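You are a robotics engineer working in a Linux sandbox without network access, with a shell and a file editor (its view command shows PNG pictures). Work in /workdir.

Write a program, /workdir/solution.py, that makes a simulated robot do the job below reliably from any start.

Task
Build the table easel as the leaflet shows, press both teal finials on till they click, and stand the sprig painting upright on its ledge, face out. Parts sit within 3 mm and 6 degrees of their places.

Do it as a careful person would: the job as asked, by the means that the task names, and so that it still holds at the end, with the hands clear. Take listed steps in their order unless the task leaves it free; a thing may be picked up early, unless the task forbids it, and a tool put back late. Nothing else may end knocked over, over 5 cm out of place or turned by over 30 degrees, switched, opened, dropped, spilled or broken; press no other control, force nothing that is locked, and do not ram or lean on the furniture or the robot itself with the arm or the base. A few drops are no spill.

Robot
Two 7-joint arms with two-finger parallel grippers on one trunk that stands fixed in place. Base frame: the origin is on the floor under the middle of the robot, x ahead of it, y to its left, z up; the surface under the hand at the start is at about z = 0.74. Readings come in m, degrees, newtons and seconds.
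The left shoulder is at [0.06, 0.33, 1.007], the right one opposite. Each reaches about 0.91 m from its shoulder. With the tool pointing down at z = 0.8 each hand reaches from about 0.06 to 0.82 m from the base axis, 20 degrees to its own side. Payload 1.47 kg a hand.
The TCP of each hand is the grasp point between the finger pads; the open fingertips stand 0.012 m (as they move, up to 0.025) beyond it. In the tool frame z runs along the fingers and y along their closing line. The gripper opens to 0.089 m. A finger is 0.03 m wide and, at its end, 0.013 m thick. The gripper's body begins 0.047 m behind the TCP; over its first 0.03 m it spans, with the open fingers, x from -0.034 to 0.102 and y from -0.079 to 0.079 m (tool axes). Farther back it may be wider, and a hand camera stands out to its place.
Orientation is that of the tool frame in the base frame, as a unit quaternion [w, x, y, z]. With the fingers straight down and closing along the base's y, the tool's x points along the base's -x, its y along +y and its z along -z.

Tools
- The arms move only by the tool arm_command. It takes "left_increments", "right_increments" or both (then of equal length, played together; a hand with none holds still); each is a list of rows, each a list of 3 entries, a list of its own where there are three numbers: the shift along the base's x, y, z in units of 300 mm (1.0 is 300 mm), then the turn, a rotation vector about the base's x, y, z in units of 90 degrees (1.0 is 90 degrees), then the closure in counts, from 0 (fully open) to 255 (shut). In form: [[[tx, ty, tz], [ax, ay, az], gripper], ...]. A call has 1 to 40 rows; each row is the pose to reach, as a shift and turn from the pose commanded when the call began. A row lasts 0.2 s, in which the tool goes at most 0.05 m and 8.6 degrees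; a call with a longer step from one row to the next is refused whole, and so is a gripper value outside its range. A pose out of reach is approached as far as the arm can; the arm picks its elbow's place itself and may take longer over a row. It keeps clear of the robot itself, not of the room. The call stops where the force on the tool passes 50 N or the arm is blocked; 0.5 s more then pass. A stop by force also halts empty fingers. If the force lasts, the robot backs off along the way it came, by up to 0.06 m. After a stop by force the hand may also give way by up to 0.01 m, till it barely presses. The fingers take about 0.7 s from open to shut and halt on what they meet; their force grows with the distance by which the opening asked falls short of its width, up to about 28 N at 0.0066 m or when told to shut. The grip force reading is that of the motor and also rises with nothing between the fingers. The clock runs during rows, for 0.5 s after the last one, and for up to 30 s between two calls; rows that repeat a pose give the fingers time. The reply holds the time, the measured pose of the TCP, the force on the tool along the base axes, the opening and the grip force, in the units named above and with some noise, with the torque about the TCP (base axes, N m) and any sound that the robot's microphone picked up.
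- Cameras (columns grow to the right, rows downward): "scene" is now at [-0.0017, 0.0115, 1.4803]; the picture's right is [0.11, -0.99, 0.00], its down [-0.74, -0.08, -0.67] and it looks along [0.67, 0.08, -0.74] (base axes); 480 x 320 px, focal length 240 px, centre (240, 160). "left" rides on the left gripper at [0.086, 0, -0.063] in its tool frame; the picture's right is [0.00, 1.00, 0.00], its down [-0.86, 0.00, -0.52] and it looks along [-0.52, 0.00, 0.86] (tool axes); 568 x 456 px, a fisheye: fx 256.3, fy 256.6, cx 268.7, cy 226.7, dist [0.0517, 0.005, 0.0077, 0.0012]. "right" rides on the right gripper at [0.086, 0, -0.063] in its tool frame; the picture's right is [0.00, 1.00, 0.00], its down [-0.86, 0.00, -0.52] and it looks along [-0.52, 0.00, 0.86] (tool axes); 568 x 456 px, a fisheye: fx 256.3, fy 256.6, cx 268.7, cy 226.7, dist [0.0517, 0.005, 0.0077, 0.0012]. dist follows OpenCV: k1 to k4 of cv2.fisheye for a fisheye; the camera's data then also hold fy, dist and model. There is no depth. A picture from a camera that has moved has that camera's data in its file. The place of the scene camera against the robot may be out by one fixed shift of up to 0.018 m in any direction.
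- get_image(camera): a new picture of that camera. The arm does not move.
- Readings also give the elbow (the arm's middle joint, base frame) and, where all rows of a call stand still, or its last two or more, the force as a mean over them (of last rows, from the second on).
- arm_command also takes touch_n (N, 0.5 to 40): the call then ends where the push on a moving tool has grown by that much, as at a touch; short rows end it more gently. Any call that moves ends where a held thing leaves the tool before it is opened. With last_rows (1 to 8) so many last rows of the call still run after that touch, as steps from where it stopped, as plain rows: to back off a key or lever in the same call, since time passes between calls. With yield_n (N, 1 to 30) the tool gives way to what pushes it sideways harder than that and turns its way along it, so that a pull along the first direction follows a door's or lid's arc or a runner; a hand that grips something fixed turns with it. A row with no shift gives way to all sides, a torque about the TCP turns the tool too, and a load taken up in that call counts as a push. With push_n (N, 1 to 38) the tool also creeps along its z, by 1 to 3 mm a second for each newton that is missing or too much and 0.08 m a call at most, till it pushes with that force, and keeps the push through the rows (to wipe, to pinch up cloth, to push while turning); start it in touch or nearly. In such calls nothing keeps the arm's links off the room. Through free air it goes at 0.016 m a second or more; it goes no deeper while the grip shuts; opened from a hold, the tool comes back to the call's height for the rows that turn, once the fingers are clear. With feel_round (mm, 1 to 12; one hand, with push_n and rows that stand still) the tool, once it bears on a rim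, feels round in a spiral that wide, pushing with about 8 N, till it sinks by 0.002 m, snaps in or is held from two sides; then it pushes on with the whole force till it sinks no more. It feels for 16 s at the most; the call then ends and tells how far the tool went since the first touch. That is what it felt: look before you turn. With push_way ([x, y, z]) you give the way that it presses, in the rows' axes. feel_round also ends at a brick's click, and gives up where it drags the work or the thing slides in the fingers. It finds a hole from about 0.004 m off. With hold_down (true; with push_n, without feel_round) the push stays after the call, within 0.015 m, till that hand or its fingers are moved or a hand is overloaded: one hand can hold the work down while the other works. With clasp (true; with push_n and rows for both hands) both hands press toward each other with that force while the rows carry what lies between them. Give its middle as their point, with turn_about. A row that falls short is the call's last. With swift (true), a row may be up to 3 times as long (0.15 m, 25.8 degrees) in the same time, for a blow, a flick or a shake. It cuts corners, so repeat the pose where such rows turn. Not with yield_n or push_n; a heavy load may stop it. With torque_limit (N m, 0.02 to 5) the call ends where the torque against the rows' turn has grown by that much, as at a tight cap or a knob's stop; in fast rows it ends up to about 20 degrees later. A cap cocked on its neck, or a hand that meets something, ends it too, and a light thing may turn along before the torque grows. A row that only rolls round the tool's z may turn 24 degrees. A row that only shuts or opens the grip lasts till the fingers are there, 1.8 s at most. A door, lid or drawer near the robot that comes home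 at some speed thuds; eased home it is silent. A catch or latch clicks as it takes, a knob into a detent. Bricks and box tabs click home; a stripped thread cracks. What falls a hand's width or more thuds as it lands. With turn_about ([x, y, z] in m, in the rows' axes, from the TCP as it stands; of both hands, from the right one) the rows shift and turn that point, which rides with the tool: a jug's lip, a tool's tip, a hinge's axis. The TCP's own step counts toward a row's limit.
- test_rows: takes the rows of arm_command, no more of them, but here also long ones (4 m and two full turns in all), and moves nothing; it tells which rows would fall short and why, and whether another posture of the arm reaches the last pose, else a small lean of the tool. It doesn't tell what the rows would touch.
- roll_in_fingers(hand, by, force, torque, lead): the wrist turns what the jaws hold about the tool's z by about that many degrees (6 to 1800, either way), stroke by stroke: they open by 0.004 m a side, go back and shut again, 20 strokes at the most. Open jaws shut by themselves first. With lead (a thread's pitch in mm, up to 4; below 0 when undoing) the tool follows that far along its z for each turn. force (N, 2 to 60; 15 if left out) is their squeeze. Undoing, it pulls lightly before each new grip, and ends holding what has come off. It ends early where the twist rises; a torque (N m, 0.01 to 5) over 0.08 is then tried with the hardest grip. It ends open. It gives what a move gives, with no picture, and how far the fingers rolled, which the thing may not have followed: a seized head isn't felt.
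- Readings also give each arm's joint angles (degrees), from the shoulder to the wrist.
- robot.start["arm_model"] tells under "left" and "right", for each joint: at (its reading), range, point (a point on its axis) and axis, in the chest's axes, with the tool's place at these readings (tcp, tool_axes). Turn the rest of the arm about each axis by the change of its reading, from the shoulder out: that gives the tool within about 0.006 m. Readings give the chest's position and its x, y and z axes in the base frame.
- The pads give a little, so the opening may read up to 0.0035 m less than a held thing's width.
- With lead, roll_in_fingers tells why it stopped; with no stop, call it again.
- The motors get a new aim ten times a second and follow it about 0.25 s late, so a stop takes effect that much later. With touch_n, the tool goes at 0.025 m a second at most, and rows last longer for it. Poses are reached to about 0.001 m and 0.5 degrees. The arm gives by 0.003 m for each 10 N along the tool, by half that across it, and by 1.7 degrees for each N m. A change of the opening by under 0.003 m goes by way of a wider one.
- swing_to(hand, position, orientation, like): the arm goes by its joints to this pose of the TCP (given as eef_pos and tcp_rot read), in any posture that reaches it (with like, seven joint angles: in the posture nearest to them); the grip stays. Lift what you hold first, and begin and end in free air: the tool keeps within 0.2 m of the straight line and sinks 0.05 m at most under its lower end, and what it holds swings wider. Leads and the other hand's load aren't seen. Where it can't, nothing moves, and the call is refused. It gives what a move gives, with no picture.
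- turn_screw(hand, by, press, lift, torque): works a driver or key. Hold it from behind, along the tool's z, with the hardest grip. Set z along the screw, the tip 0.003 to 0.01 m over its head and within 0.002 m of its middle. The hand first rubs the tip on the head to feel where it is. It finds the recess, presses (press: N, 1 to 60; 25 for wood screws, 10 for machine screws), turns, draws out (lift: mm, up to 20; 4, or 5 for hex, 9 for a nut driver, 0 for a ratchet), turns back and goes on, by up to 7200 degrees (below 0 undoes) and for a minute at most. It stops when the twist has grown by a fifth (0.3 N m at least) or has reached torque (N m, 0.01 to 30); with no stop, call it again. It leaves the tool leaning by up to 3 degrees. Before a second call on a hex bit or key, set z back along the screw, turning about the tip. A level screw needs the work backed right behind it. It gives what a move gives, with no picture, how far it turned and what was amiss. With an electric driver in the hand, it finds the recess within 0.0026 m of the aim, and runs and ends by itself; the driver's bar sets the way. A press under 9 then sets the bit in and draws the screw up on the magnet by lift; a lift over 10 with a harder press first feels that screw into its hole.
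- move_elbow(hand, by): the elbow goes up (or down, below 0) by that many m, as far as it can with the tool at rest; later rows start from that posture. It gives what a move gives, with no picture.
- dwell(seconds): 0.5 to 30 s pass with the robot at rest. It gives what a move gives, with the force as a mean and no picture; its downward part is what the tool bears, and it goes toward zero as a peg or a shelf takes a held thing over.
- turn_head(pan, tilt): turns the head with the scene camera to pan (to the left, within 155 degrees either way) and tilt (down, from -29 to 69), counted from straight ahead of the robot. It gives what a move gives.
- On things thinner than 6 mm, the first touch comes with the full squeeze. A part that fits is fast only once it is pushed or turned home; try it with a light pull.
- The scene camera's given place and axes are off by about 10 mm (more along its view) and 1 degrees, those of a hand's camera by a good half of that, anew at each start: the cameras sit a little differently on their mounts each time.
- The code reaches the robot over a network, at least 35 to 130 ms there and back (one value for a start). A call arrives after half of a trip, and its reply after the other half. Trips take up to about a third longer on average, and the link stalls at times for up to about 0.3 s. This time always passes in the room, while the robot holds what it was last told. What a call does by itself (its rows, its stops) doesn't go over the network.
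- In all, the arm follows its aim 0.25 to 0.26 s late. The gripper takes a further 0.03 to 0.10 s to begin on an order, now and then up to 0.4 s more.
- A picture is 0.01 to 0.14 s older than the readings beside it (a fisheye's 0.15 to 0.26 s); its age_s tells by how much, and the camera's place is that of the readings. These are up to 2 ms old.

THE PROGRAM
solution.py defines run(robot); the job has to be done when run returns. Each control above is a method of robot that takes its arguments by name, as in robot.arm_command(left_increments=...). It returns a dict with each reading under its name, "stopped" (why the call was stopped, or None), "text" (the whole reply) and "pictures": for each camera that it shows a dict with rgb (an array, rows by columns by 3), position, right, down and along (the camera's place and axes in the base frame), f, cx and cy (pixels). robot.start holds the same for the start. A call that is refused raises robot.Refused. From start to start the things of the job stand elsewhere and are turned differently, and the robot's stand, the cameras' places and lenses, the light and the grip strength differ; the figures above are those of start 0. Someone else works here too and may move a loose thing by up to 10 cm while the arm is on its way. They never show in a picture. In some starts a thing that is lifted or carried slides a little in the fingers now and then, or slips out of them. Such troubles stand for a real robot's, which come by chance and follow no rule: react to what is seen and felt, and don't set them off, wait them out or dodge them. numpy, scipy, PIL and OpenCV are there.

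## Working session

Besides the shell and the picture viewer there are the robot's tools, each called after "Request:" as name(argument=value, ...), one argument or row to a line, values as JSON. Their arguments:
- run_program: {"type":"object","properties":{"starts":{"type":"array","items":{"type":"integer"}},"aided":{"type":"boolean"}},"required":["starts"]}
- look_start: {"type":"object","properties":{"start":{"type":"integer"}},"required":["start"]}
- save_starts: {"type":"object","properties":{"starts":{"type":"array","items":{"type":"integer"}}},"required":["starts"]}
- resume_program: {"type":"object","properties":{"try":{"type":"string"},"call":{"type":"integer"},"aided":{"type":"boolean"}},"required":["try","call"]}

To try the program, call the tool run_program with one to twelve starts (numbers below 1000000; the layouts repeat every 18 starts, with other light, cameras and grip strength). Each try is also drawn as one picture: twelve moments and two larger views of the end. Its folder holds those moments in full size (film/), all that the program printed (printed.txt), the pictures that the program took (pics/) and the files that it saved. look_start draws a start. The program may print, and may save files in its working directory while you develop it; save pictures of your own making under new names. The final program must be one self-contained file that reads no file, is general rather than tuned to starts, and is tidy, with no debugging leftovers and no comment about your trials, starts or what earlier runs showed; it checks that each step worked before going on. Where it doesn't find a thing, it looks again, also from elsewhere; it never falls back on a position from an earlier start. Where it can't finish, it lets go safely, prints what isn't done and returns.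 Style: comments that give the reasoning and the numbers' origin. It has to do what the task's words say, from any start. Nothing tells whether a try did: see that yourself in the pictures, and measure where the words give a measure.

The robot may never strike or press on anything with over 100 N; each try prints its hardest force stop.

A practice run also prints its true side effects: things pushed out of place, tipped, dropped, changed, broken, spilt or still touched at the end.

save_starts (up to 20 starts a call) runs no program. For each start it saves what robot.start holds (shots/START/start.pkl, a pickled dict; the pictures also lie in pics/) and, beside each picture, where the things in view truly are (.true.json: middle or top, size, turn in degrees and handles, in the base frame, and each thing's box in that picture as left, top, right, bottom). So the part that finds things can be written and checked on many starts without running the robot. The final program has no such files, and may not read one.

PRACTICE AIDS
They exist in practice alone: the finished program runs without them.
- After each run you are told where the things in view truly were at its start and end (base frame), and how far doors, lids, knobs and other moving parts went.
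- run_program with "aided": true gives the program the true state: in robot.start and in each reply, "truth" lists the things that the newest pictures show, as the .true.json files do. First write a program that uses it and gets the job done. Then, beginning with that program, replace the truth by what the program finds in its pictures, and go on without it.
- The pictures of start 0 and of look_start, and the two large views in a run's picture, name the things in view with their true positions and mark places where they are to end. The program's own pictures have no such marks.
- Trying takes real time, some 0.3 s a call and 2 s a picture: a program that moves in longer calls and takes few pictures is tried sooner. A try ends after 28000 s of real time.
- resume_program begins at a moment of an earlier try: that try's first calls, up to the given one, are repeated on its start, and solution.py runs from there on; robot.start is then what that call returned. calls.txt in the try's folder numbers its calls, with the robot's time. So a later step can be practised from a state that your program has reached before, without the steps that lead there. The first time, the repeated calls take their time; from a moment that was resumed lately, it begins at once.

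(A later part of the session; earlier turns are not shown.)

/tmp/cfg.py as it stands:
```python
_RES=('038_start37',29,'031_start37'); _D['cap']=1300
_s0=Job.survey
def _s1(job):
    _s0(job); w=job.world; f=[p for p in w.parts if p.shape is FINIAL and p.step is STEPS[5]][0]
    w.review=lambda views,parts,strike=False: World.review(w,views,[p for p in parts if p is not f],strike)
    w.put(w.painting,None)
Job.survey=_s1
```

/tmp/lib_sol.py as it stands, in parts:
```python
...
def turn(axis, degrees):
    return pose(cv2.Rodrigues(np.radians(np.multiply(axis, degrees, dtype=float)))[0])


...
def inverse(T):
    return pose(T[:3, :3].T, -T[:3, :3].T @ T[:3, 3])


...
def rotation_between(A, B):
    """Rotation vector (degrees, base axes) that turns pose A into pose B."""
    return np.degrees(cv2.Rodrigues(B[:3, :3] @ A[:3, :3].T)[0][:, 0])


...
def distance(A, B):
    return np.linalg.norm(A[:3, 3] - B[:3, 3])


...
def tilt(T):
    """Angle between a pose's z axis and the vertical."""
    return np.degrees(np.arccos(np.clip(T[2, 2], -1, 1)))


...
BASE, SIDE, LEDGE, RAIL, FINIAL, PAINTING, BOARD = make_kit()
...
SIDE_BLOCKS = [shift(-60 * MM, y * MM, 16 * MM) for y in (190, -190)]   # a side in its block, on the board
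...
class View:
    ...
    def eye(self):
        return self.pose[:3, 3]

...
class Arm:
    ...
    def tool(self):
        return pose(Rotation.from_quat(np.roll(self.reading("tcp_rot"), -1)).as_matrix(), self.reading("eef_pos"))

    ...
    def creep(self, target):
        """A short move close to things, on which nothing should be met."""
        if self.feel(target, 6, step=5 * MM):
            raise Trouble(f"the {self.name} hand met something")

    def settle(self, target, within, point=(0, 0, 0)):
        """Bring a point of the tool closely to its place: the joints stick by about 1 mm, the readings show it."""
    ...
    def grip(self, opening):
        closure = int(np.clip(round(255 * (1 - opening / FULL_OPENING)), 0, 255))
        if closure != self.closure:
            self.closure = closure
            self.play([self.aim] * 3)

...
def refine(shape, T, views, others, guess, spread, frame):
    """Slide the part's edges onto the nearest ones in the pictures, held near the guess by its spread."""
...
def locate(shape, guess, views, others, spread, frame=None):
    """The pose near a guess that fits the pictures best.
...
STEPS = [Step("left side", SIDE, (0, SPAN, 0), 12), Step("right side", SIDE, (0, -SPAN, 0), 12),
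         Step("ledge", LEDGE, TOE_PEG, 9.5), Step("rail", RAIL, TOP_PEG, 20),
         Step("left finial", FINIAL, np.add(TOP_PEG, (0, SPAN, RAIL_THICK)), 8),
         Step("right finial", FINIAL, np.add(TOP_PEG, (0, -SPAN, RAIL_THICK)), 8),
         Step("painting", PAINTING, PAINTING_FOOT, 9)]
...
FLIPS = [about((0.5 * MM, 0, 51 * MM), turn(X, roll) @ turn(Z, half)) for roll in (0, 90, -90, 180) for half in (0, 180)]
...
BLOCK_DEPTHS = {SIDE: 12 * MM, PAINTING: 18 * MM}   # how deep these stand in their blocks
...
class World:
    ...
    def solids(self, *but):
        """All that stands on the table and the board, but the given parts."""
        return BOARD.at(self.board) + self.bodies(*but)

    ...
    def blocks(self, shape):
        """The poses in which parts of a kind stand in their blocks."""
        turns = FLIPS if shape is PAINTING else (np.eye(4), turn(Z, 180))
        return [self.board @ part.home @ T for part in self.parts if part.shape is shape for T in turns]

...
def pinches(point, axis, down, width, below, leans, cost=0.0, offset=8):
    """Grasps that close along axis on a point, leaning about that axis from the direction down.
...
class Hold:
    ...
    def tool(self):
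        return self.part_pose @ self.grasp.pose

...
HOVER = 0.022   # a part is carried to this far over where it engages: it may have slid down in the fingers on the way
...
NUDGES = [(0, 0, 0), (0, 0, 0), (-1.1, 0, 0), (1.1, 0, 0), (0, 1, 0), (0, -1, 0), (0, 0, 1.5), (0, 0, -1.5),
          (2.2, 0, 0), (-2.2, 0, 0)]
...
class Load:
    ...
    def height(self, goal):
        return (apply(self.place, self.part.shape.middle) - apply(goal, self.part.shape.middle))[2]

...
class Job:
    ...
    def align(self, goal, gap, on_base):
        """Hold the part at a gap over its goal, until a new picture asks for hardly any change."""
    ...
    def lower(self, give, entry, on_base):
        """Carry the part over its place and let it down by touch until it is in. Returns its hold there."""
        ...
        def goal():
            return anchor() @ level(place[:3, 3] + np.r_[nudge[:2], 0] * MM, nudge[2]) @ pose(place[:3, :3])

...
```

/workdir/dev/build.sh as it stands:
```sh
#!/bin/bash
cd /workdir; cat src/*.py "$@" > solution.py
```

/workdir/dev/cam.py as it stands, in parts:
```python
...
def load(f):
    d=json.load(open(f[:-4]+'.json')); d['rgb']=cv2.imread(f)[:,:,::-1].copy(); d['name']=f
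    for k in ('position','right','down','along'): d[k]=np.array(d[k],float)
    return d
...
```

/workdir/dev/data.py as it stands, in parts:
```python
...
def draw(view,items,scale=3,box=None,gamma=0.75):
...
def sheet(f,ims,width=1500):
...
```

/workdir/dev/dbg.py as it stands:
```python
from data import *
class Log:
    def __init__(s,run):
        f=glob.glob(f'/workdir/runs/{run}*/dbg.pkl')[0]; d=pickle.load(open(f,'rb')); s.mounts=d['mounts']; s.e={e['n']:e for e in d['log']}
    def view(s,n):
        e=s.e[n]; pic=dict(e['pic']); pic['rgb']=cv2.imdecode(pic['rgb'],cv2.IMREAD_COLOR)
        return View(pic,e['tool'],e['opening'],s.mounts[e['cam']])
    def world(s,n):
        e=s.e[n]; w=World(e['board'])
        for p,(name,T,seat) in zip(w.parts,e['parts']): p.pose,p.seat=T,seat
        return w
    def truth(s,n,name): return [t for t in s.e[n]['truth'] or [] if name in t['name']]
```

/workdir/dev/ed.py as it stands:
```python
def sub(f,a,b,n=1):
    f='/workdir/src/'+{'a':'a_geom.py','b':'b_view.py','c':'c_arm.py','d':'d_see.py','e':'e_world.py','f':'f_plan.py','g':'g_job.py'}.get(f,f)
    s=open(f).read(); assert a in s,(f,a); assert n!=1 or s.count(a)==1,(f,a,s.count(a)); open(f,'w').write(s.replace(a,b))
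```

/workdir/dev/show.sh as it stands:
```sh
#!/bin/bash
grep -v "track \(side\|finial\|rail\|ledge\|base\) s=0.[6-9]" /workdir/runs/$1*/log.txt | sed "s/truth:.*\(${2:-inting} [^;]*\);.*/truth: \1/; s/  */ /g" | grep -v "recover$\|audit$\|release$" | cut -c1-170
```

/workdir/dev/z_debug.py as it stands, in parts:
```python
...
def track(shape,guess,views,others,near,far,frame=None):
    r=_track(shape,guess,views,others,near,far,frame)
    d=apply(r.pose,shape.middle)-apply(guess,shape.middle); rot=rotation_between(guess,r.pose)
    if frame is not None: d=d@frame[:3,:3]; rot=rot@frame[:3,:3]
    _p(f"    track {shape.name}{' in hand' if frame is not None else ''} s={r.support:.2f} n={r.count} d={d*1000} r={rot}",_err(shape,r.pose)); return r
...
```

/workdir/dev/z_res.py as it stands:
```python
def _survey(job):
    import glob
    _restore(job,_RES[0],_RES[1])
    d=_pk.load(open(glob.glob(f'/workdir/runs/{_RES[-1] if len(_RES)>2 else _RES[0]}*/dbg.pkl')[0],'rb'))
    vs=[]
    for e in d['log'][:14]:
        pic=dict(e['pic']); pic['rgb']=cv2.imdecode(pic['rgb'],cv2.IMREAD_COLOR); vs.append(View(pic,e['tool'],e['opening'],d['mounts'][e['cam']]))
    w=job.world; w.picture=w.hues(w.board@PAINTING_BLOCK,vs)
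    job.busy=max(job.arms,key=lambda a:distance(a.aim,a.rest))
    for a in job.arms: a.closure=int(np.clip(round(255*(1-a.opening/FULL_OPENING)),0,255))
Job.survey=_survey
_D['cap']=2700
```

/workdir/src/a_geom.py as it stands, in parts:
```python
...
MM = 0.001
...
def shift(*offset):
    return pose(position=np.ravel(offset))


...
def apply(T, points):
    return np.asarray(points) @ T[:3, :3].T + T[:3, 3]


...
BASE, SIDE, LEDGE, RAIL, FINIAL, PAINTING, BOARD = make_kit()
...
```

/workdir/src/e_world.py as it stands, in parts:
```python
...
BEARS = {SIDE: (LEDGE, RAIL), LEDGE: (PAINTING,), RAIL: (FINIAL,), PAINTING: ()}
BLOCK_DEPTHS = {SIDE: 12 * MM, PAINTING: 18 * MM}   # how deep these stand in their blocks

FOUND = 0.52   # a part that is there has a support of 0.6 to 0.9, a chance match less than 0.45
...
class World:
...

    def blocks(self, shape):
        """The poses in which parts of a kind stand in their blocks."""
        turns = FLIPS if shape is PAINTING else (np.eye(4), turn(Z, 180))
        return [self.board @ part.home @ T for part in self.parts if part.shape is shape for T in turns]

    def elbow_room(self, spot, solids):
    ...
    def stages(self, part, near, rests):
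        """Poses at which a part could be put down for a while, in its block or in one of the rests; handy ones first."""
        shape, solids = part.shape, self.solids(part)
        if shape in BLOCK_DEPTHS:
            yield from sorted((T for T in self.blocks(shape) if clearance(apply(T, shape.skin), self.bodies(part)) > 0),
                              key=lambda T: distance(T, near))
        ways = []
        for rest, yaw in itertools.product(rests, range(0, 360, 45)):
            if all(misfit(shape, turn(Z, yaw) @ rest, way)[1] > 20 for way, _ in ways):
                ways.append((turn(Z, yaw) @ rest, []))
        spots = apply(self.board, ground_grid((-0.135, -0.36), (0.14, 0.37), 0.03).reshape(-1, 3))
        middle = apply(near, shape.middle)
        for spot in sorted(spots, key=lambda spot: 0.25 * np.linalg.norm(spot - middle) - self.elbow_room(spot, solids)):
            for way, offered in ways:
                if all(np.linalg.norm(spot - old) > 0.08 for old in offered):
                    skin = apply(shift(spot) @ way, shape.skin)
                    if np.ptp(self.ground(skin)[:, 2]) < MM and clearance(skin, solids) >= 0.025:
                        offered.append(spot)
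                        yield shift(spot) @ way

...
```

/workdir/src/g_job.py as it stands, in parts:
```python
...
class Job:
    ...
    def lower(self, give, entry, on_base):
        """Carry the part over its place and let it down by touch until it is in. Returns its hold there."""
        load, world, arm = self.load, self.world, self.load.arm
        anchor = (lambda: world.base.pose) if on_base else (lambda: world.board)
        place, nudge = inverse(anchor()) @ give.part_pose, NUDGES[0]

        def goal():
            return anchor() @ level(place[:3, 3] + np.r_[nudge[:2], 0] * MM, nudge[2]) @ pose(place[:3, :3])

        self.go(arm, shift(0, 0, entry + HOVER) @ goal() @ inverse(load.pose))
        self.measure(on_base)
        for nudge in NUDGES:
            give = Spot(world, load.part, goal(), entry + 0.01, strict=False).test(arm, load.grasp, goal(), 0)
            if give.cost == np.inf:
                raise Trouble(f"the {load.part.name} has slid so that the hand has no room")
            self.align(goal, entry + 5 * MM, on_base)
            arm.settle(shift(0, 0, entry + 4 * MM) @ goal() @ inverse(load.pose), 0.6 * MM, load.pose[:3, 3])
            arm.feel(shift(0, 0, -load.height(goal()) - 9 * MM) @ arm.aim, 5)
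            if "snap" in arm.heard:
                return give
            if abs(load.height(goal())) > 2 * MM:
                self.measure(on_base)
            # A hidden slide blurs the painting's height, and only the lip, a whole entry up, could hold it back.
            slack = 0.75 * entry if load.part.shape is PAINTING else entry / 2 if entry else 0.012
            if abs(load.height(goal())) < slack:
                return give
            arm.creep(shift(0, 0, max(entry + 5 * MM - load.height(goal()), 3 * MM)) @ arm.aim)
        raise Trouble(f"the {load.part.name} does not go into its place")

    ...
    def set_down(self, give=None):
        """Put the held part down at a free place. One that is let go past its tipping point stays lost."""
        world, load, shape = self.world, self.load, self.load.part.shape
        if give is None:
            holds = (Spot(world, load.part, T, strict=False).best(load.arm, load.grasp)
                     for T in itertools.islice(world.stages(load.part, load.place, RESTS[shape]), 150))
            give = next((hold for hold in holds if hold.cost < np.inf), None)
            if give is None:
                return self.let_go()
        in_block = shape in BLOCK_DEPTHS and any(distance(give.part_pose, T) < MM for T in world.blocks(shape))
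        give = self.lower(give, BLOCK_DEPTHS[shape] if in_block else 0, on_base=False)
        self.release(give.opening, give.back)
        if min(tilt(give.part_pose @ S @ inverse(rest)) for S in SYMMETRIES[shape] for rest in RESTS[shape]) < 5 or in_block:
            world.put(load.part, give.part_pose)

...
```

View /tmp/p.png

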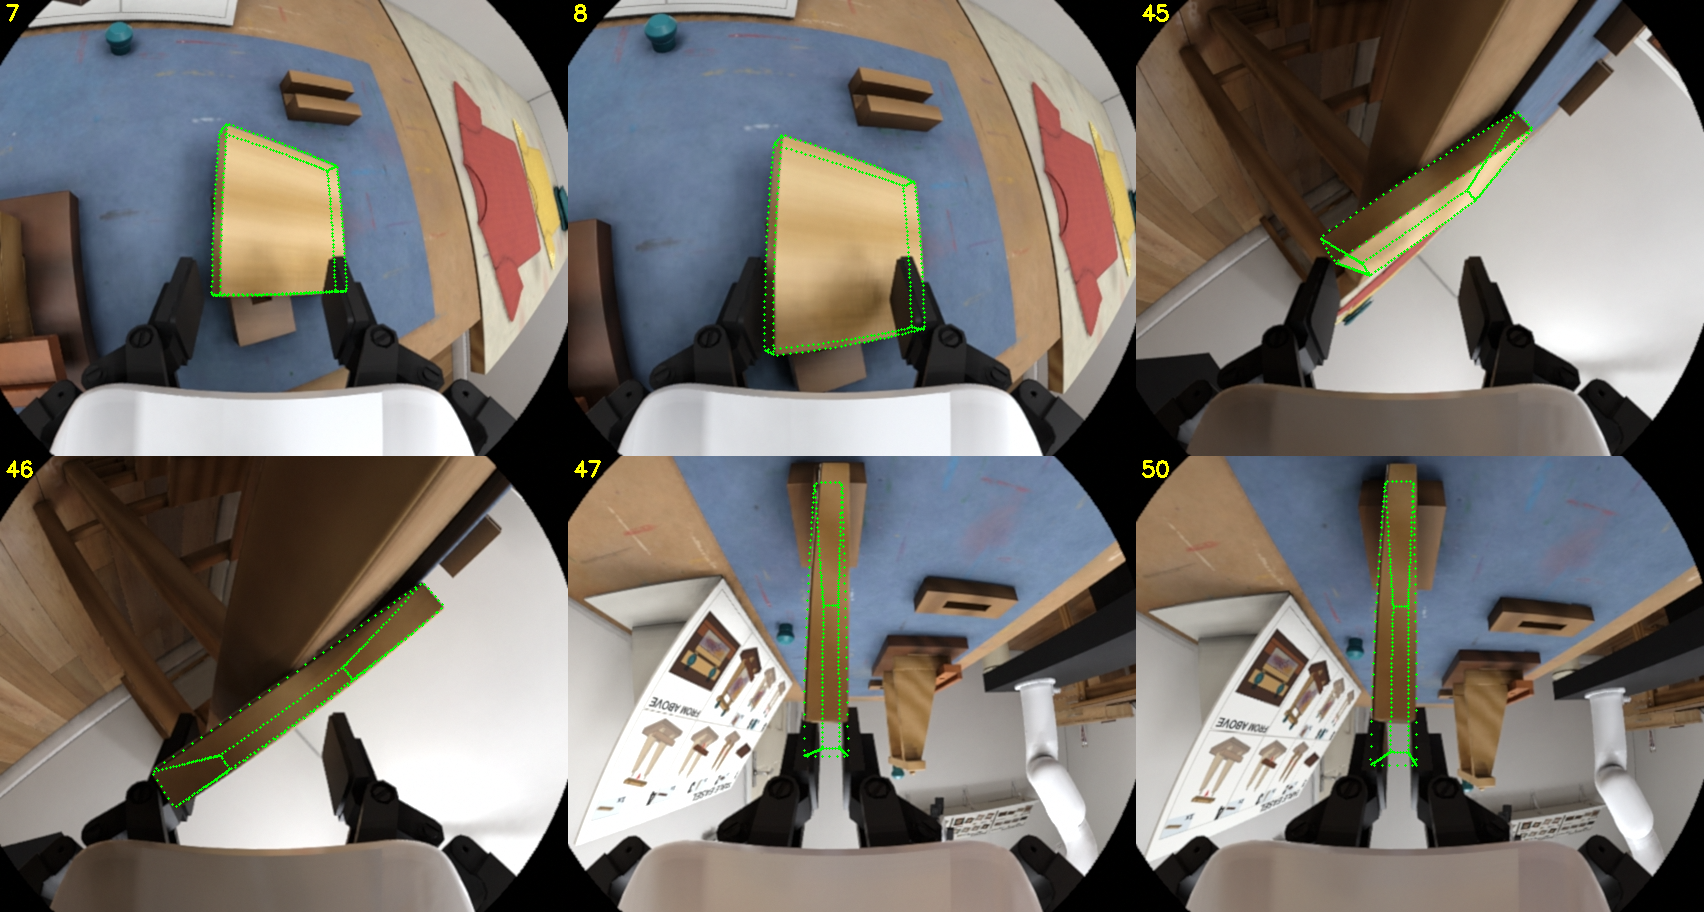

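```bash
cd /workdir; sed -n 75,236p src/d_see.py; sed -n 287,340p src/a_geom.py
```

```text
# ---------------------------------------------------------------- fitting a part to pictures

def moves(steps, frame):
    """Rigid motions from rows of (shift, rotation vector in degrees), given in a frame's axes about its origin."""
    T = np.tile(np.eye(4), (len(steps), 1, 1))
    T[:, :3, :3], T[:, :3, 3] = Rotation.from_rotvec(steps[:, 3:], degrees=True).as_matrix(), steps[:, :3]
    return frame @ T @ inverse(frame)


def visible_edges(shape, T, views, others):
    """For the nearest views that show some of a part: the view and the edge points and tangents (part's frame)."""
    found = []
    for view in sorted(views, key=lambda view: distance(view.pose, T)):
        if len(found) == 5 and shape is not BOARD:
            break
        if not view.sees(apply(T, np.vstack([shape.corners, shape.points]))).any():
            continue
        points, tangents = shape.outline(apply(inverse(T), view.eye))
        sight = unit(apply(T, points) - view.eye)
        seen = view.sees(apply(T, points), others) & (np.abs((tangents @ T[:3, :3].T * sight).sum(1)) < 0.95)
        if seen.sum() >= 8:
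            found.append((view, points[seen], tangents[seen]))
    return found


def rate(poses, edges, reach):
    """How well each of many poses lays the edges on edges of the pictures (0 to 1), give or take reach."""
    total, count = np.zeros(len(poses)), 0
    thin = max(1, sum(len(points) for _, points, _ in edges) // 160)
    for view, points, tangents in edges:
        places = points[::thin] @ poses[:, :3, :3].transpose(0, 2, 1) + poses[:, None, :3, 3]
        pixels = view.project(places)
        way = view.project(places + MM * tangents[::thin] @ poses[:, :3, :3].transpose(0, 2, 1)) - pixels
        maps, cell = view.edges_near(reach * view.focal[0] / np.linalg.norm(places[0].mean(0) - view.eye))
        u, v = (np.clip(np.rint(pixels[..., k]).astype(int), 0, maps.shape[2 - k] * cell - cell) for k in (0, 1))
        total += (maps[direction_bin(way[..., 0], way[..., 1]), v // cell, u // cell] * view.open_view[v, u]).sum(1)
        count += u.shape[1]
    return total / (255 * max(count, 1))


def nearest_edges(view, places, tangents, reach):
    """For points of a model edge: their normals in the picture, and the way to and firmness of the edge there."""
    pixels = view.project(places)
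    way = unit(view.project(places + MM * tangents) - pixels)
    normals = way[:, ::-1] * (1, -1)
    offsets = np.arange(-2.5 * reach - 1.5, 2.5 * reach + 1.51, 0.5)
    lines = pixels[:, None] + offsets[:, None] * normals[:, None]
    strips = np.array([view.sample(view.smooth, lines + k * way[:, None], cv2.INTER_CUBIC) for k in (-1.2, 0, 1.2)])
    profile = strips.mean(0)
    slope = np.sqrt(((profile[:, 2:] - profile[:, :-2]) ** 2).mean(2))
    lengthwise = np.sqrt(((strips[2] - strips[0]) ** 2).mean(2))[:, 2:-2] / 2.4
    left, middle, right = slope[:, :-2], slope[:, 1:-1], slope[:, 2:]
    firm = firmness(np.maximum(middle - lengthwise, 0) / (profile.mean((1, 2))[:, None] + 25))
    firm *= (middle >= left) & (middle > right)
    offset = offsets[2:-2] + 0.25 * (right - left) / np.maximum(2 * middle - left - right, 1e-6)
    pick = np.arange(len(places)), (firm * np.sqrt(middle) * np.exp(-0.5 * (offset / reach) ** 2)).argmax(1)
    return normals, np.clip(offset[pick], -3 * reach, 3 * reach), firm[pick]


class Fit:
    """A part's pose, the share of its visible edges that the pictures bear out, and how many points that was."""

    def __init__(self, T, support=0.0, count=0):
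        self.pose, self.support, self.count = T, support, count


def edge_equations(view, T, points, tangents, reach, frames):
    """What lays a part's edge points on the picture's edges: weighted slopes (six for each frame in which
    the part could be moved) and ways in pixels, and how well each point is borne out already."""
    places, step = apply(T, points), np.repeat([0.1 * MM, 0.1], 3)
    normals, offset, firm = nearest_edges(view, places, tangents @ T[:3, :3].T, reach)
    nudged = np.array([apply(M, places) for frame in frames for M in moves(np.diag(step), frame)])
    slopes = ((view.project(nudged) - view.project(places)) * normals).sum(2).T / np.tile(step, len(frames))
    # Errors of neighbouring points go together, so each counts as if it were 1.2 pixels unsure.
    weight = np.sqrt(firm) / (1 + (offset / reach) ** 2) / 1.2
    return slopes * weight[:, None], offset * weight, firm * np.exp(-0.5 * (offset / 0.8) ** 2)


def refine(shape, T, views, others, guess, spread, frame):
    """Slide the part's edges onto the nearest ones in the pictures, held near the guess by its spread."""
    for reach in (2.0, 2.0, 1.2, 1.2, 0.8, 0.8):
        if reach > 1.5:
            edges = visible_edges(shape, T, views, others)
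        if not edges:
            return Fit(T)
        change = inverse(frame) @ T @ inverse(guess) @ frame
        back = -np.r_[change[:3, 3], rotation_between(np.eye(4), change)] / spread
        slopes, ways, borne = map(np.concatenate, zip(*(edge_equations(view, T, points, tangents, reach, [frame])
                                                        for view, points, tangents in edges)))
        step = np.linalg.lstsq(np.vstack([np.diag(1 / spread), slopes]), np.r_[back, ways], rcond=None)[0]
        T = moves(step[None], frame)[0] @ T
    return Fit(T, borne.mean(), len(borne))


def recalibrate(views, things, fixed):
    """A camera's mount, corrected together with the poses of things (shape, pose) that stand among fixed solids.

    The flat table leaves a shift of the camera and a turn of it hard to tell apart; tall parts do not.
    """
    spread = np.r_[2 * MM, 2 * MM, 2 * MM, 0.4, 0.4, 0.4, [2 * MM, 2 * MM, 0.5 * MM, 0.1, 0.1, 1] * len(things)]
    mount, total = inverse(views[0].tool) @ views[0].pose, np.zeros(len(spread))
    for reach in (2.5, 2.0, 1.5, 1.2, 0.8, 0.8):
        rows, ways = [np.diag(1 / spread)], [-total / spread]
        for i, (shape, T) in enumerate(things):
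            others = fixed + [solid for other, P in things if P is not T for solid in other.at(P)]
            for view, points, tangents in visible_edges(shape, T, views, others):
                slopes, way, _ = edge_equations(view, T, points, tangents, reach, [view.pose, T])
                rows.append(np.hstack([-slopes[:, :6]] + [slopes[:, 6:] * (k == i) for k in range(len(things))]))
                ways.append(way)
        step = np.linalg.lstsq(np.vstack(rows), np.concatenate(ways), rcond=None)[0]
        total, changes = total + step, moves(step.reshape(-1, 6), np.eye(4))
        mount, things = mount @ changes[0], [(shape, T @ M) for (shape, T), M in zip(things, changes[1:])]
        for view in views:
            view.remount(mount)
    return mount


def locate(shape, guess, views, others, spread, frame=None):
    """The pose near a guess that fits the pictures best.

    spread is how unsure the guess is: shifts in mm, then turns, in the axes and about the origin of frame
    (left out: the base's axes, the part's middle). A cloud of poses is narrowed down round by round.
    """
    frame = shift(apply(guess, shape.middle)) if frame is None else frame
    spread = np.asarray(spread, float) * np.repeat([MM, 1], 3)
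    edges = visible_edges(shape, guess, views, others)
    if not edges:
        return Fit(guess)
    arm = apply(inverse(frame) @ guess, shape.corners)
    effect = np.r_[1, 1, 1, [np.radians(np.linalg.norm(np.cross(axis, arm), axis=1).mean()) for axis in np.eye(3)]]
    wide = spread * effect > 0.8 * MM
    random, steps, scatter = np.random.default_rng(0), np.zeros((1, 6)), spread * wide
    while (scatter * effect).max() > 0.8 * MM:
        steps = np.vstack([steps, steps[random.integers(len(steps), size=900)] + random.normal(size=(900, 6)) * scatter])
        reach = (scatter * effect).max() * 0.3
        merit = rate(moves(steps, frame) @ guess, edges, reach) - 0.006 * ((steps / spread) ** 2).sum(1)
        kept, best = [], merit.max()
        while len(kept) < 8 and merit.max() > best - 0.12:   # the best, but not all from one peak
            kept.append(merit.argmax())
            merit[np.linalg.norm((steps - steps[kept[-1]]) * effect, axis=1) < 2 * reach] = -np.inf
        steps, scatter = steps[kept], np.minimum(scatter, 1.3 * reach / effect)
    fits = [refine(shape, T, views, others, guess, spread, frame) for T in moves(steps[:3], frame) @ guess]
    return max(fits, key=lambda fit: fit.support)


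def track(shape, guess, views, others, near, far, frame=None):
    """As locate, for a part that most likely has not moved (near) but may have (far)."""
    kept, moved = (locate(shape, guess, views, others, spread, frame) for spread in (near, far))
    return moved if moved.support > kept.support + 0.03 else kept


def redness(shape, T, views, others):
    """How much redder than green a part looks (logarithm of the ratio)."""
    values = []
    for view in views:
        points = apply(T, shape.skin)
        points = points[view.sees(points, others + shape.at(T), -0.5 * MM)]
        if len(points):
            colours = view.sample(view.smooth, view.project(points)[None])[0] + 5
            values += np.log(colours[:, 0] / colours[:, 1]).tolist()
    return np.median(values or [0])

# ---------------------------------------------------------------- the gripper's shape

FULL_OPENING = 0.0888


def tip_reach(opening):
    """How far the fingertips stand beyond the TCP: they swing on links (measured by touching the board)."""
    return np.interp(opening, [0, 0.012, 0.027, 0.04, 0.06, FULL_OPENING],
                     [0.0245, 0.0252, 0.0252, 0.0239, 0.0211, 0.0125])


@functools.cache
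def hand_shape(opening_mm):
    """The gripper in the tool frame; the first two solids are the pads."""
    tip, gap = tip_reach(opening_mm * MM) / MM, opening_mm / 2

    def finger(sign, outline):
        return Solid(np.array([(x, sign * (gap + out), tip - back) for out, back in outline for x in (-15, 15)]) * MM)

    def section(z, thick, wide, corner):
        return [(sx * x, sy * y, z) for sx in (-1, 1) for sy in (-1, 1)
                for x, y in ((thick, wide - corner), (thick - corner, wide))]

    solids = [finger(sign, [(0, 0), (13, 0), (13, 37), (0, 37)]) for sign in (-1, 1)]
    solids += [finger(sign, [(0, 35), (13, 35), (32, 53), (32, 66), (0, 72)]) for sign in (-1, 1)]
    solids += [Solid(np.array(section(-45, 28, 54, 6) + section(-100, 33, 52, 12)
                              + section(-155, 38, 43, 20)) * MM),
               Solid(np.vstack([ring(0, 0, -150, 40), ring(0, 0, -200, 42)])),   # flange
               box((-10, 10), (-56, 56), (-174, -152)),                          # its plug
               box((-9, 9), (-82, 82), (-88, -50)),                              # outer links
               box((-61, -30), (-18, 18), (-122, -80)),                          # box on the back
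               box((64, 114), (-18, 18), (-104, -54)),                           # camera
               prism([(30, -132), (30, -112), (85, -80), (85, -100)], (-9, 9))]  # its stalk
    # The link that carries each finger reaches lower and farther out than it looks (found by touch).
    solids += [box((-8, 8), (sign * gap, sign * min(gap + 44, 80)), (tip - 72, tip - 35.5 - 0.4 * gap))
               for sign in (-1, 1)]
    return Shape("hand", solids, [])


def hand_at(opening):
    return hand_shape(round(opening / MM))


def clearance(points, solids, enough=0.03):
    """The least gap between points and solids, or enough where it is more."""
    columns, least = np.ascontiguousarray(points.T), enough
    limits = np.reshape([(solid.low, solid.high) for solid in solids], (-1, 2, 3)) + [[-enough], [enough]]
    for i in np.flatnonzero(((limits[:, 0] < columns.max(1)) & (limits[:, 1] > columns.min(1))).all(1)):
        near = ((columns > limits[i, 0, :, None]) & (columns < limits[i, 1, :, None])).all(0)
        if near.any():
            least = min(least, solids[i].gap(points[near]).min())
    return least
```

```bash
cd /workdir; cat > /tmp/t1.py <<'E'
import sys; sys.path.insert(0,'/workdir/dev')
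from dbg import *
for run,ns in (('039',(47,50,57,81,82)),('031_start37',(49,50)),('024_start18',None)):
    L=Log(run)
    for n in ns or [n for n,e in L.e.items() if e['load'] and e['load'][0]=='painting'][:3]:
        v=L.view(n); e=L.e[n]; w=L.world(n); T=e['tool']@e['load'][1]; out=[]
        tr=L.truth(n,'painting')[0]['centre']; true=(tr-apply(T,PAINTING.middle))@v.tool[:3,2]*1000
        for d in range(-9,25,3):
            G=shift(v.tool[:3,2]*d*MM)@T
            f=refine(PAINTING,G,[v],w.solids(),G,np.array([.7*MM,.5*MM,1.5*MM,.7,.7,.7]),v.tool); out.append(f'{f.support:.2f}/{f.count}')
        print(run,n,f'true {true:.0f}',*out)
E
python3 /tmp/t1.py; sed -n 173,284p src/a_geom.py | grep -n "painting\|def outline" -A7 | head -50
```

```text
039 47 true 8 0.44/66 0.47/66 0.46/68 0.45/68 0.40/70 0.37/71 0.31/79 0.31/81 0.33/81 0.33/83 0.31/83 0.30/89
039 50 true 11 0.57/63 0.47/66 0.47/66 0.66/68 0.67/67 0.71/69 0.67/71 0.58/79 0.43/81 0.41/81 0.41/83 0.35/78
039 57 true 12 0.59/63 0.53/65 0.47/66 0.49/68 0.49/68 0.45/70 0.39/71 0.35/79 0.32/81 0.35/81 0.43/83 0.38/85
039 81 true -0 0.56/69 0.62/68 0.68/66 0.86/65 0.81/69 0.60/64 0.49/65 0.39/68 0.31/65 0.25/61 0.22/60 0.15/59
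039 82 true -1 0.59/68 0.54/69 0.84/66 0.84/65 0.81/70 0.56/64 0.45/67 0.41/68 0.38/61 0.32/56 0.32/54 0.31/57
031_start37 49 true -1 0.55/70 0.71/66 0.76/66 0.89/65 0.75/70 0.58/63 0.49/66 0.40/67 0.37/65 0.27/61 0.22/60 0.21/60
031_start37 50 true -1 0.59/68 0.55/68 0.84/67 0.84/65 0.75/70 0.56/66 0.44/67 0.40/69 0.38/62 0.31/57 0.32/54 0.32/57
024_start18 48 true 1 0.54/80 0.56/80 0.59/78 0.67/76 0.70/78 0.56/77 0.55/75 0.51/75 0.48/79 0.50/79 0.49/77 0.47/78
024_start18 49 true 1 0.54/77 0.59/79 0.68/79 0.71/81 0.71/80 0.52/77 0.43/77 0.50/79 0.52/72 0.57/74 0.52/74 0.49/74
024_start18 50 true 4 0.48/75 0.56/73 0.69/75 0.71/73 0.60/78 0.63/75 0.50/75 0.43/70 0.44/59 0.52/64 0.54/67 0.52/66
33:    def outline(self, eye):
34-        """Points and tangents of the edges that an eye (in the part's frame) can see."""
35-        points, tangents = [self.points], [self.tangents]
36-        for piece in self.rounds:
37-            sight = unit(piece.corners.mean(0) - eye)
38-            across = np.linalg.svd(sight[None])[2][1:]
39-            rays = piece.corners - eye
40-            flat = (rays @ across.T) / (rays @ sight)[:, None]
--
93:    painting = Shape("painting", [box((-5, 6), (-51, 51), (0, 102)), box((-6, -5), (-49, 49), (2, 100))],
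94-                     block((-5, 6), 51, (0, 102)))
95-
96:    # The board: origin in the middle of its top. Its blocks hold the sides and the painting upright,
97-    # and the leaflet leans backwards behind it.
98-    solids, edges = [], loop(rectangle((-160, 160), (-390, 390), 0))
99-    for y in (-190, 190):
100-        solids.append(box((-110, -10), (y - 20, y + 20), (0, 16)))
101-        edges += loop(rectangle((-110, -10), (y - 20, y + 20), 16))
102-    solids += [box(xs, (-315, -245), (0, 22)) for xs in ((58, 68), (82, 92))]
103-    solids.append(prism([(172, -6), (263, 262), (370, -6)], (-212, 212)))
104:    return base, side, ledge, rail, finial, painting, Shape("board", solids, edges)
105-
106-
107-BASE, SIDE, LEDGE, RAIL, FINIAL, PAINTING, BOARD = make_kit()
108-BOARD_SLAB = box((-160, 160), (-390, 390), (-40, 0))
109-TABLE_FRONT = -210   # the board is laid out this far from the table's front edge
110-TABLE_SLAB = box((TABLE_FRONT, 500), (-520, 520), (-60, -6))
111-SIDE_BLOCKS = [shift(-60 * MM, y * MM, 16 * MM) for y in (190, -190)]   # a side in its block, on the board
```

```bash
cd /workdir; python3 - <<'E'
import sys; sys.path.insert(0,'dev')
from ed import sub
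sub('f',"pinches((0.5, y, 95), X, -Z, 12, 15, leans, abs(y) / 60)]","pinches((0.5, y, 95), X, -Z, 12, 24, leans, abs(y) / 60)]")
sub('f',"opening = (0.02 + 0.019 * np.sin(","opening = (0.02 + 0.026 * np.sin(")
sub('g','''        if shape is PAINTING:   # edge-on, a swing can hardly be told from a slide; it hangs plumb, so take the slide
            far = (0.7, 0.5, 9, 0.7, 0.7, 0.7)
        fit = track(shape, load.place, [view], world.solids(), near, far, frame=view.tool)
''','''        frame = view.tool
        if shape is PAINTING:   # edge-on, a swing can hardly be told from a slide; it hangs plumb, so take the slide
            far, frame = (1.5, 0.5, 9, 0.7, 0.7, 0.7), frame @ turn(Y, np.degrees(np.arctan2(-frame[2, 0], -frame[2, 2])))
        fit = track(shape, load.place, [view], world.solids(), near, far, frame)
''')
E
cat > /tmp/t1.py <<'E'
import sys; sys.path.insert(0,'/workdir/dev')
from dbg import *
for run,ns in (('039',(47,48,50,57,60,81,82)),('031_start37',(49,50)),('024_start18',None)):
    L=Log(run)
    for n in ns or [n for n,e in L.e.items() if e['load'] and e['load'][0]=='painting'][:3]:
        v=L.view(n); e=L.e[n]; w=L.world(n); T=e['tool']@e['load'][1]
        tr=L.truth(n,'painting')[0]['centre']; frame=v.tool; frame=frame @ turn(Y, np.degrees(np.arctan2(-frame[2, 0], -frame[2, 2])))
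        f=track(PAINTING,T,[v],w.solids(),(0.7, 0.4, 0.7, 0.5, 0.7, 0.5),(1.5,.5,9,.7,.7,.7),frame)
        print(run,n,frame[:3,2],(apply(T,PAINTING.middle)-tr)*1000,f'{f.support:.2f}',(apply(f.pose,PAINTING.middle)-tr)*1000)
E
python3 /tmp/t1.py; sed -i "s/_D\['cap'\]=1300/_D['cap']=700/" /tmp/cfg.py; dev/build.sh dev/z_debug.py dev/z_res.py /tmp/cfg.py
```

```text
039 47 [ 0.  0. -1.] [ 1.88  0.97 12.79] 0.44 [ 1.56  0.63 12.76]
039 48 [ 0.01  0.   -1.  ] [ 1.48  0.33 12.9 ] 0.44 [ 0.98  0.25 12.91]
039 50 [ 0.01  0.   -1.  ] [ 1.29 -1.03 15.12] 0.64 [ 0.97 -1.3  15.12]
039 57 [ 0.02 -0.   -1.  ] [ 1.46 -1.58 15.63] 0.49 [ 1.25 -1.62 15.64]
039 60 [ 0.02 -0.   -1.  ] [ 0.79 -1.86 15.53] 0.50 [ 0.7  -1.92 15.54]
039 81 [ 0.1  0.  -1. ] [-0.21 -0.73 -0.13] 0.86 [ 0.   -0.94  0.14]
039 82 [ 0.1  0.  -1. ] [ 0.49 -0.33 -1.03] 0.83 [ 0.74 -0.52 -0.74]
031_start37 49 [ 0.1   0.   -0.99] [ 0.   -0.15 -0.89] 0.89 [ 0.23 -0.46 -0.62]
031_start37 50 [ 0.09 -0.   -1.  ] [ 0.11 -0.53 -0.74] 0.83 [ 0.33 -0.66 -0.32]
024_start18 48 [ 0.01 -0.   -1.  ] [ 0.71 -0.45  1.2 ] 0.76 [0.31 1.05 2.23]
024_start18 49 [ 0.01  0.   -1.  ] [-0.63  0.93  1.34] 0.77 [-0.78  0.96  4.11]
024_start18 50 [ 0.01  0.   -1.  ] [-1.01  0.42  3.65] 0.77 [-0.96 -0.48 -0.12]
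```

```bash
cd /workdir; cat > /tmp/t1.py <<'E'
import sys; sys.path.insert(0,'/workdir/dev')
from dbg import *
L=Log('039'); ims=[]
for n in (47,50,57):
    v=L.view(n); e=L.e[n]; w=L.world(n); T=e['tool']@e['load'][1]
    t=L.truth(n,'painting')[0]; tr=t['centre']; G=shift(tr-apply(T,PAINTING.middle))@T
    f=locate(PAINTING,G,[v],w.solids(),(1,1,1,1.5,8,1.5))
    g=locate(PAINTING,T,[v],w.solids(),(6,.5,9,.7,10,.7),v.tool)
    print(n,t,f.support,rotation_between(T,f.pose),(apply(f.pose,PAINTING.middle)-tr)*1000,g.support,rotation_between(T,g.pose),(apply(g.pose,PAINTING.middle)-tr)*1000, 180-tilt(v.tool))
    ims.append(draw(v,[(PAINTING,f.pose)],2,(170,0,370,340)))
sheet('/tmp/p.png',ims)
E
python3 /tmp/t1.py
```

```text
47 {'name': 'sprig painting', 'centre': [0.664, -0.179, 0.828], 'size': [0.102, 0.102, 0.012], 'yaw': 90.0, 'tilt': 91, 'foot_top_z': [0.773, 0.882]} 0.7305637822789203 [-0.83  1.9   0.3 ] [ 0.1  -0.78 -0.45] 0.5420516652294243 [-3.39  0.9   0.12] [ 1.08 -2.44 13.86] 45.258696719088704
50 {'name': 'sprig painting', 'centre': [0.667, -0.178, 0.808], 'size': [0.102, 0.102, 0.012], 'yaw': 91.0, 'tilt': 91, 'foot_top_z': [0.754, 0.862]} 0.7688094966821518 [-0.49  1.01  0.53] [ 0.25 -0.38 -0.21] 0.8592714186119524 [-7.38  0.6   0.16] [ 0.98 -3.87  9.58] 45.15542555672482
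57 {'name': 'sprig painting', 'centre': [0.668, -0.179, 0.803], 'size': [0.102, 0.102, 0.012], 'yaw': 90.0, 'tilt': 91, 'foot_top_z': [0.749, 0.857]} 0.9175131674691208 [-3.53  1.27  0.31] [0.08 0.63 0.16] 0.700299106744504 [-6.47  0.98  0.22] [ 0.79 -3.28 17.79] 44.79946881147896
```

View /tmp/p.png

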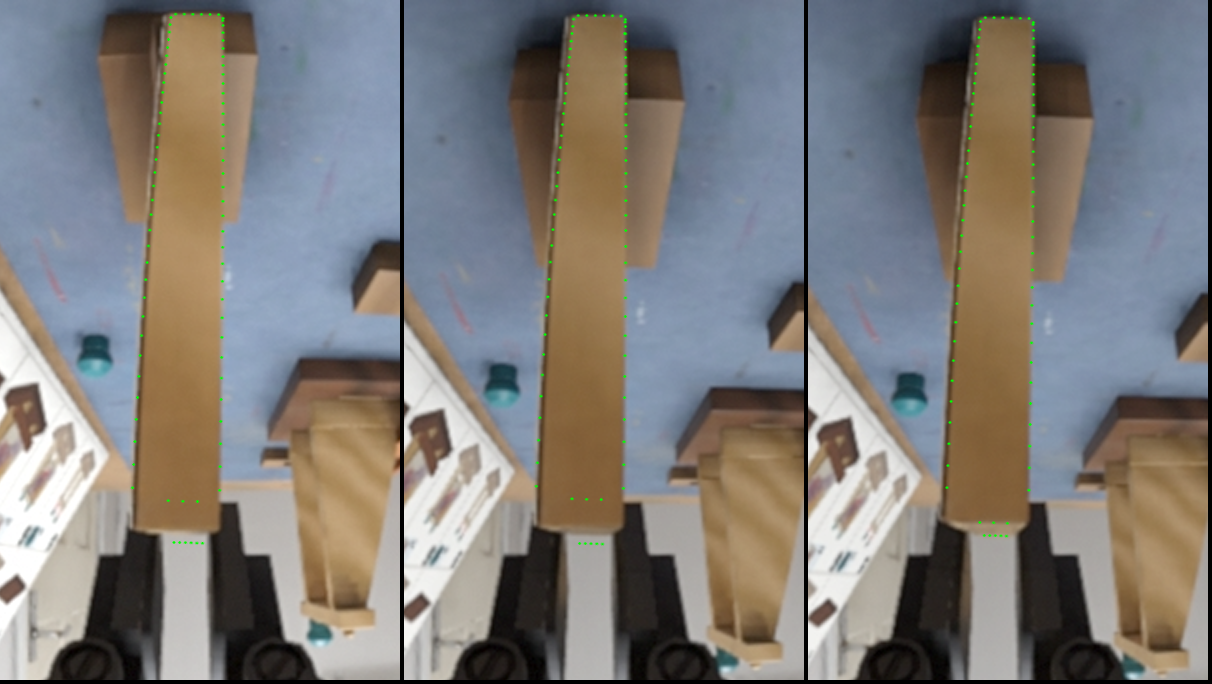

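```bash
cd /workdir; grep -n "BLOCK_DEPTHS\|blocks(" src/*.py | cut -c1-150; python3 - <<'E'
import sys; sys.path.insert(0,'dev')
from ed import sub
sub('e','''BLOCK_DEPTHS = {SIDE: 12 * MM, PAINTING: 18 * MM}   # how deep these stand in their blocks
''','')
sub('e','''    def blocks(self, shape):
        """The poses in which parts of a kind stand in their blocks."""
        turns = FLIPS if shape is PAINTING else (np.eye(4), turn(Z, 180))
        return [self.board @ part.home @ T for part in self.parts if part.shape is shape for T in turns]
''','''    def blocks(self):
        """The poses in which a side stands in one of their blocks."""
        return [self.board @ T @ turn(Z, half) for T in SIDE_BLOCKS for half in (0, 180)]
''')
sub('e','''        if shape in BLOCK_DEPTHS:
            yield from sorted((T for T in self.blocks(shape) if''','''        if shape is SIDE:
            yield from sorted((T for T in self.blocks() if''')
sub('g','''        in_block = shape in BLOCK_DEPTHS and any(distance(give.part_pose, T) < MM for T in world.blocks(shape))
        give = self.lower(give, BLOCK_DEPTHS[shape] if in_block else 0, on_base=False)
''','''        in_block = shape is SIDE and any(distance(give.part_pose, T) < MM for T in world.blocks())
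        give = self.lower(give, STEPS[0].entry if in_block else 0, on_base=False)
        load.arm.grip(load.width + 4 * MM)   # it rights itself between the loose fingers
''')
sub('g','''        place, nudge = inverse(anchor()) @ give.part_pose, NUDGES[0]
''','''        place, nudge = inverse(anchor()) @ give.part_pose, NUDGES[0]
        gap = entry + 5 * MM if entry else HOVER   # with nothing to go into, the way down needs no aim
''')
sub('g','''            self.align(goal, entry + 5 * MM, on_base)
            arm.settle(shift(0, 0, entry + 4 * MM) @ goal()''','''            self.align(goal, gap, on_base)
            arm.settle(shift(0, 0, gap - MM) @ goal()''')
sub('g','''            if "snap" in arm.heard:
                return give
            if abs(load.height''','''            if "snap" in arm.heard or not entry:
                return give
            if abs(load.height''')
sub('g','''            slack = 0.75 * entry if load.part.shape is PAINTING else entry / 2 if entry else 0.012
            if abs(load.height(goal())) < slack:
                return give
            arm.creep(shift(0, 0, max(entry + 5 * MM - load.height(goal()), 3 * MM)) @ arm.aim)''','''            if abs(load.height(goal())) < entry * (0.75 if load.part.shape is PAINTING else 0.5):
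                return give
            arm.creep(shift(0, 0, max(gap - load.height(goal()), 3 * MM)) @ arm.aim)''')
E
dev/build.sh dev/z_debug.py dev/z_res.py /tmp/cfg.py
```

```text
src/e_world.py:59:BLOCK_DEPTHS = {SIDE: 12 * MM, PAINTING: 18 * MM}   # how deep these stand in their blocks
src/e_world.py:192:    def blocks(self, shape):
src/e_world.py:205:        if shape in BLOCK_DEPTHS:
src/e_world.py:206:            yield from sorted((T for T in self.blocks(shape) if clearance(apply(T, shape.skin), self.bodies(part)) > 0),
src/g_job.py:346:        in_block = shape in BLOCK_DEPTHS and any(distance(give.part_pose, T) < MM for T in world.blocks(shape))
src/g_job.py:347:        give = self.lower(give, BLOCK_DEPTHS[shape] if in_block else 0, on_base=False)
```

Request:
resume_program(
  try="038_start37",
  call=253,
  aided=true,
)

```text
start 37: the program ran to its end; ended at 1303 s after 163 calls; force stops 0; side effects: none; picture: runs/040_start37/film.png
truly, at the start (base frame, m): easel side middle [0.531, 0.29, 0.841], turned -90.0 degrees; easel side middle [0.532, -0.09, 0.841], turned -90.0 degrees; easel ledge middle [0.68, 0.302, 0.756], turned 34.0 degrees; easel top rail middle [0.7, 0.168, 0.752], turned -94.0 degrees; sprig painting middle [0.667, -0.18, 0.801], turned -90.0 degrees; teal finial middle [0.471, 0.228, 0.757], turned 158.0 degrees; teal finial middle [0.724, -0.005, 0.757], turned -130.0 degrees; red t-shirt middle [0.562, -0.65, 0.742]; easel base middle [0.532, 0.1, 0.755], turned -90.0 degrees; blue project board middle [0.592, 0.1, 0.754], turned -90.0 degrees
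truly, at the end (base frame, m): easel side middle [0.532, 0.142, 0.843], turned -90.0 degrees; easel side middle [0.532, 0.058, 0.843], turned -90.0 degrees; easel ledge middle [0.499, 0.101, 0.796], turned -90.0 degrees; easel top rail middle [0.557, 0.1, 0.92], turned -90.0 degrees; sprig painting middle [0.518, 0.102, 0.848], turned -90.0 degrees; teal finial middle [0.556, 0.143, 0.939], turned 170.0 degrees; teal finial middle [0.724, -0.005, 0.757], turned -130.0 degrees; red t-shirt middle [0.562, -0.65, 0.742]
Trying again: the painting had to be pushed.
Trying again: the painting had to be pushed.
Trying again: the painting had to be pushed.
The easel is built and the painting stands on it.
end, clock
```

```bash
cd /workdir; dev/show.sh 040 | head -70
```

```text
[1s c0 p0] STEP painting
[1s c0 p0] find
[39s c9 p3] search 
 painting [568.7 -68. 779.9] tilt 104 err [-0.6 -0.4 0.7] yaw -78.1
[67s c17 p6] confirm painting True 0.79 tilt 87 head -90 err [-0.6 -0.3 -0.2] yaw -77.6
[67s c17 p6] regrasp
[69s c17 p6] dislodge
[75s c17 p6] push left way [-0.2 -1. 0. ] len 80 at [573.1 -46. 798.2] z [-0. -0. -1.] y [-1. 0.2 0. ]
[75s c17 p6] push
[97s c21 p6] feel 5N -> False short by [-0.7 -2.1 0.4] F=[0.9 0.3 0.1] 
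Trying again: the painting had to be pushed.
[131s c32 p9] truth: inting [ 552. -166. 752.] y-94 t180
[131s c32 p9] find
[165s c42 p12] search 
 painting [ 602.4 -168.9 751.1] tilt 90 err [-0.5 0.3 -0.9] yaw 0.3
[189s c50 p15] confirm painting True 0.86 tilt 90 head -67 err [-0.4 0.3 -1.9] yaw -63.0
[189s c50 p15] STEP painting
[189s c50 p15] regrasp
[190s c50 p15] dislodge
[210s c50 p15] push right way [-0.9 -0.5 0. ] len 100 at [ 628.5 -121.1 772.6] z [-0. 0. -1.] y [ 0.5 -0.9 0. ]
[210s c50 p15] push
[222s c53 p15] feel 5N -> False short by [ 0.1 0.1 -0. ] F=[0.6 0.1 0. ] 
Trying again: the painting had to be pushed.
[263s c64 p18] truth: inting [ 472. -195. 752.] y-75 t180
[263s c64 p18] find
[286s c70 p21] search 
 painting [ 485.2 -244.4 751.1] tilt 90 err [ 0. -0.1 -0.9] yaw 90.0
[312s c76 p24] confirm painting True 0.80 tilt 90 head -75 err [-0.1 -0.1 -1.9] yaw -89.9
[312s c76 p24] STEP painting
[312s c76 p24] regrasp
[314s c76 p24] dislodge
[315s c76 p24] push right way [-1. -0.3 0. ] len 70 at [ 541.4 -176.2 772.6] z [-0. 0. -1.] y [ 0.3 -1. 0. ]
[315s c76 p24] push
[326s c79 p24] feel 5N -> False short by [-0.1 -0.5 0.8] F=[-0.5 0.3 -0.6] 
Trying again: the painting had to be pushed.
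[376s c89 p27] truth: inting [ 405. -212. 749.] y-75 t173
[376s c89 p27] find
[421s c95 p30] search 
 painting [ 453.8 -198.6 755.7] tilt 97 err [-0.1 0.1 0.8] yaw -15.5
[453s c101 p33] confirm painting True 0.79 tilt 97 head 180 err [0.1 0.1 0.4] yaw -15.1
[453s c101 p33] STEP painting
[453s c101 p33] regrasp
[458s c101 p33] pick painting right at [ 387.8 -188. 827.7] lean 49 roll -73 grasp [ 0.5 25.1 100.2] open 72 cost 5.7
[467s c104 p34] track painting s=0.86 n=211 d=[ 0.1 -0.4 -0.5] r=[0. 0. 0.1] 
[471s c107 p35] track painting s=0.82 n=122 d=[ 0.2 -0.5 0. ] r=[-0. 0. 0.1] 
[479s c109 p35] gripped w=13.5 dq=[ 25. 1. -25. 0. -1. 4. -0.]
[481s c110 p35] set_down
[488s c112 p36] track painting in hand s=0.82 n=73 d=[1.8 1. 1.2] r=[-1.2 0.2 -0.1] err [ 3.9 0. 17. ] yaw 0.2
[492s c114 p37] track painting in hand s=0.85 n=81 d=[0.2 0.1 8. ] r=[0. 0.2 0.1] err [4.1 0.5 8.7] yaw -0.3
[496s c116 p38] track painting in hand s=0.79 n=81 d=[ 0.1 -0. -0.1] r=[ 0. 0. -0.] err [ 4.6 -0. 9.1] yaw -0.3
[501s c121 p38] feel 5N -> True short by [ 0.8 0.2 18.2] F=[-0.1 -0.5 0.2] 
[504s c124 p38] STEP painting
[504s c124 p38] find
[523s c131 p41] confirm painting True 0.74 tilt 0 head -90 err [ 0. 0.4 -0.9] yaw 0.2
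[525s c131 p41] pick painting right at [ 483. -258.6 854.3] lean 0 roll 9 grasp [ 0. 0. 109.2] open 30 cost 0.0
[531s c134 p42] track painting s=0.86 n=90 d=[-0.6 -0.4 0.1] r=[ 0. -0. -0.1] 
[536s c137 p43] track painting s=0.87 n=108 d=[-0.4 0.1 0.1] r=[-0. -0. 0.] 
[539s c140 p43] gripped w=12.1 dq=[ 29. 0. -29. -0. 1. 0. -1.]
[551s c143 p44] track painting in hand s=0.90 n=63 d=[-0.2 0.3 0.1] r=[-0.2 -0.4 0.1] err [ 0.4 -0.3 -0.1] yaw 0.2
[557s c145 p45] track painting in hand s=0.81 n=62 d=[-0.1 0.1 -0. ] r=[-0.1 -0.3 0.1] err [ 0.2 -0.3 -0.4] yaw 0.2
[563s c148 p45] feel 5N -> True short by [-0.9 0.7 9.5] F=[-0.4 -1.2 1.6] 
[563s c148 p45] tip_back
[570s c151 p45] feel 5N -> False short by [-0.4 0.4 -1.2] F=[-0.2 0.3 0.2] 
[576s c154 p46] track painting s=0.77 n=172 d=[-0.3 1.7 1.7] r=[ 0.3 -1. 0.5] err [-0.8 -0.1 2.3] yaw 0.3
[598s c161 p49] track painting s=0.76 n=308 d=[-0. -0.5 -0.2] r=[-0.2 -0.6 -0.3] err [-0.8 -0.6 0.7] yaw -0.1
[601s c161 p49] truth: inting [518. 102. 848.] y-90 t72
The easel is built and the painting stands on it.
[609s c163 p49] end, clock 1302.6
```

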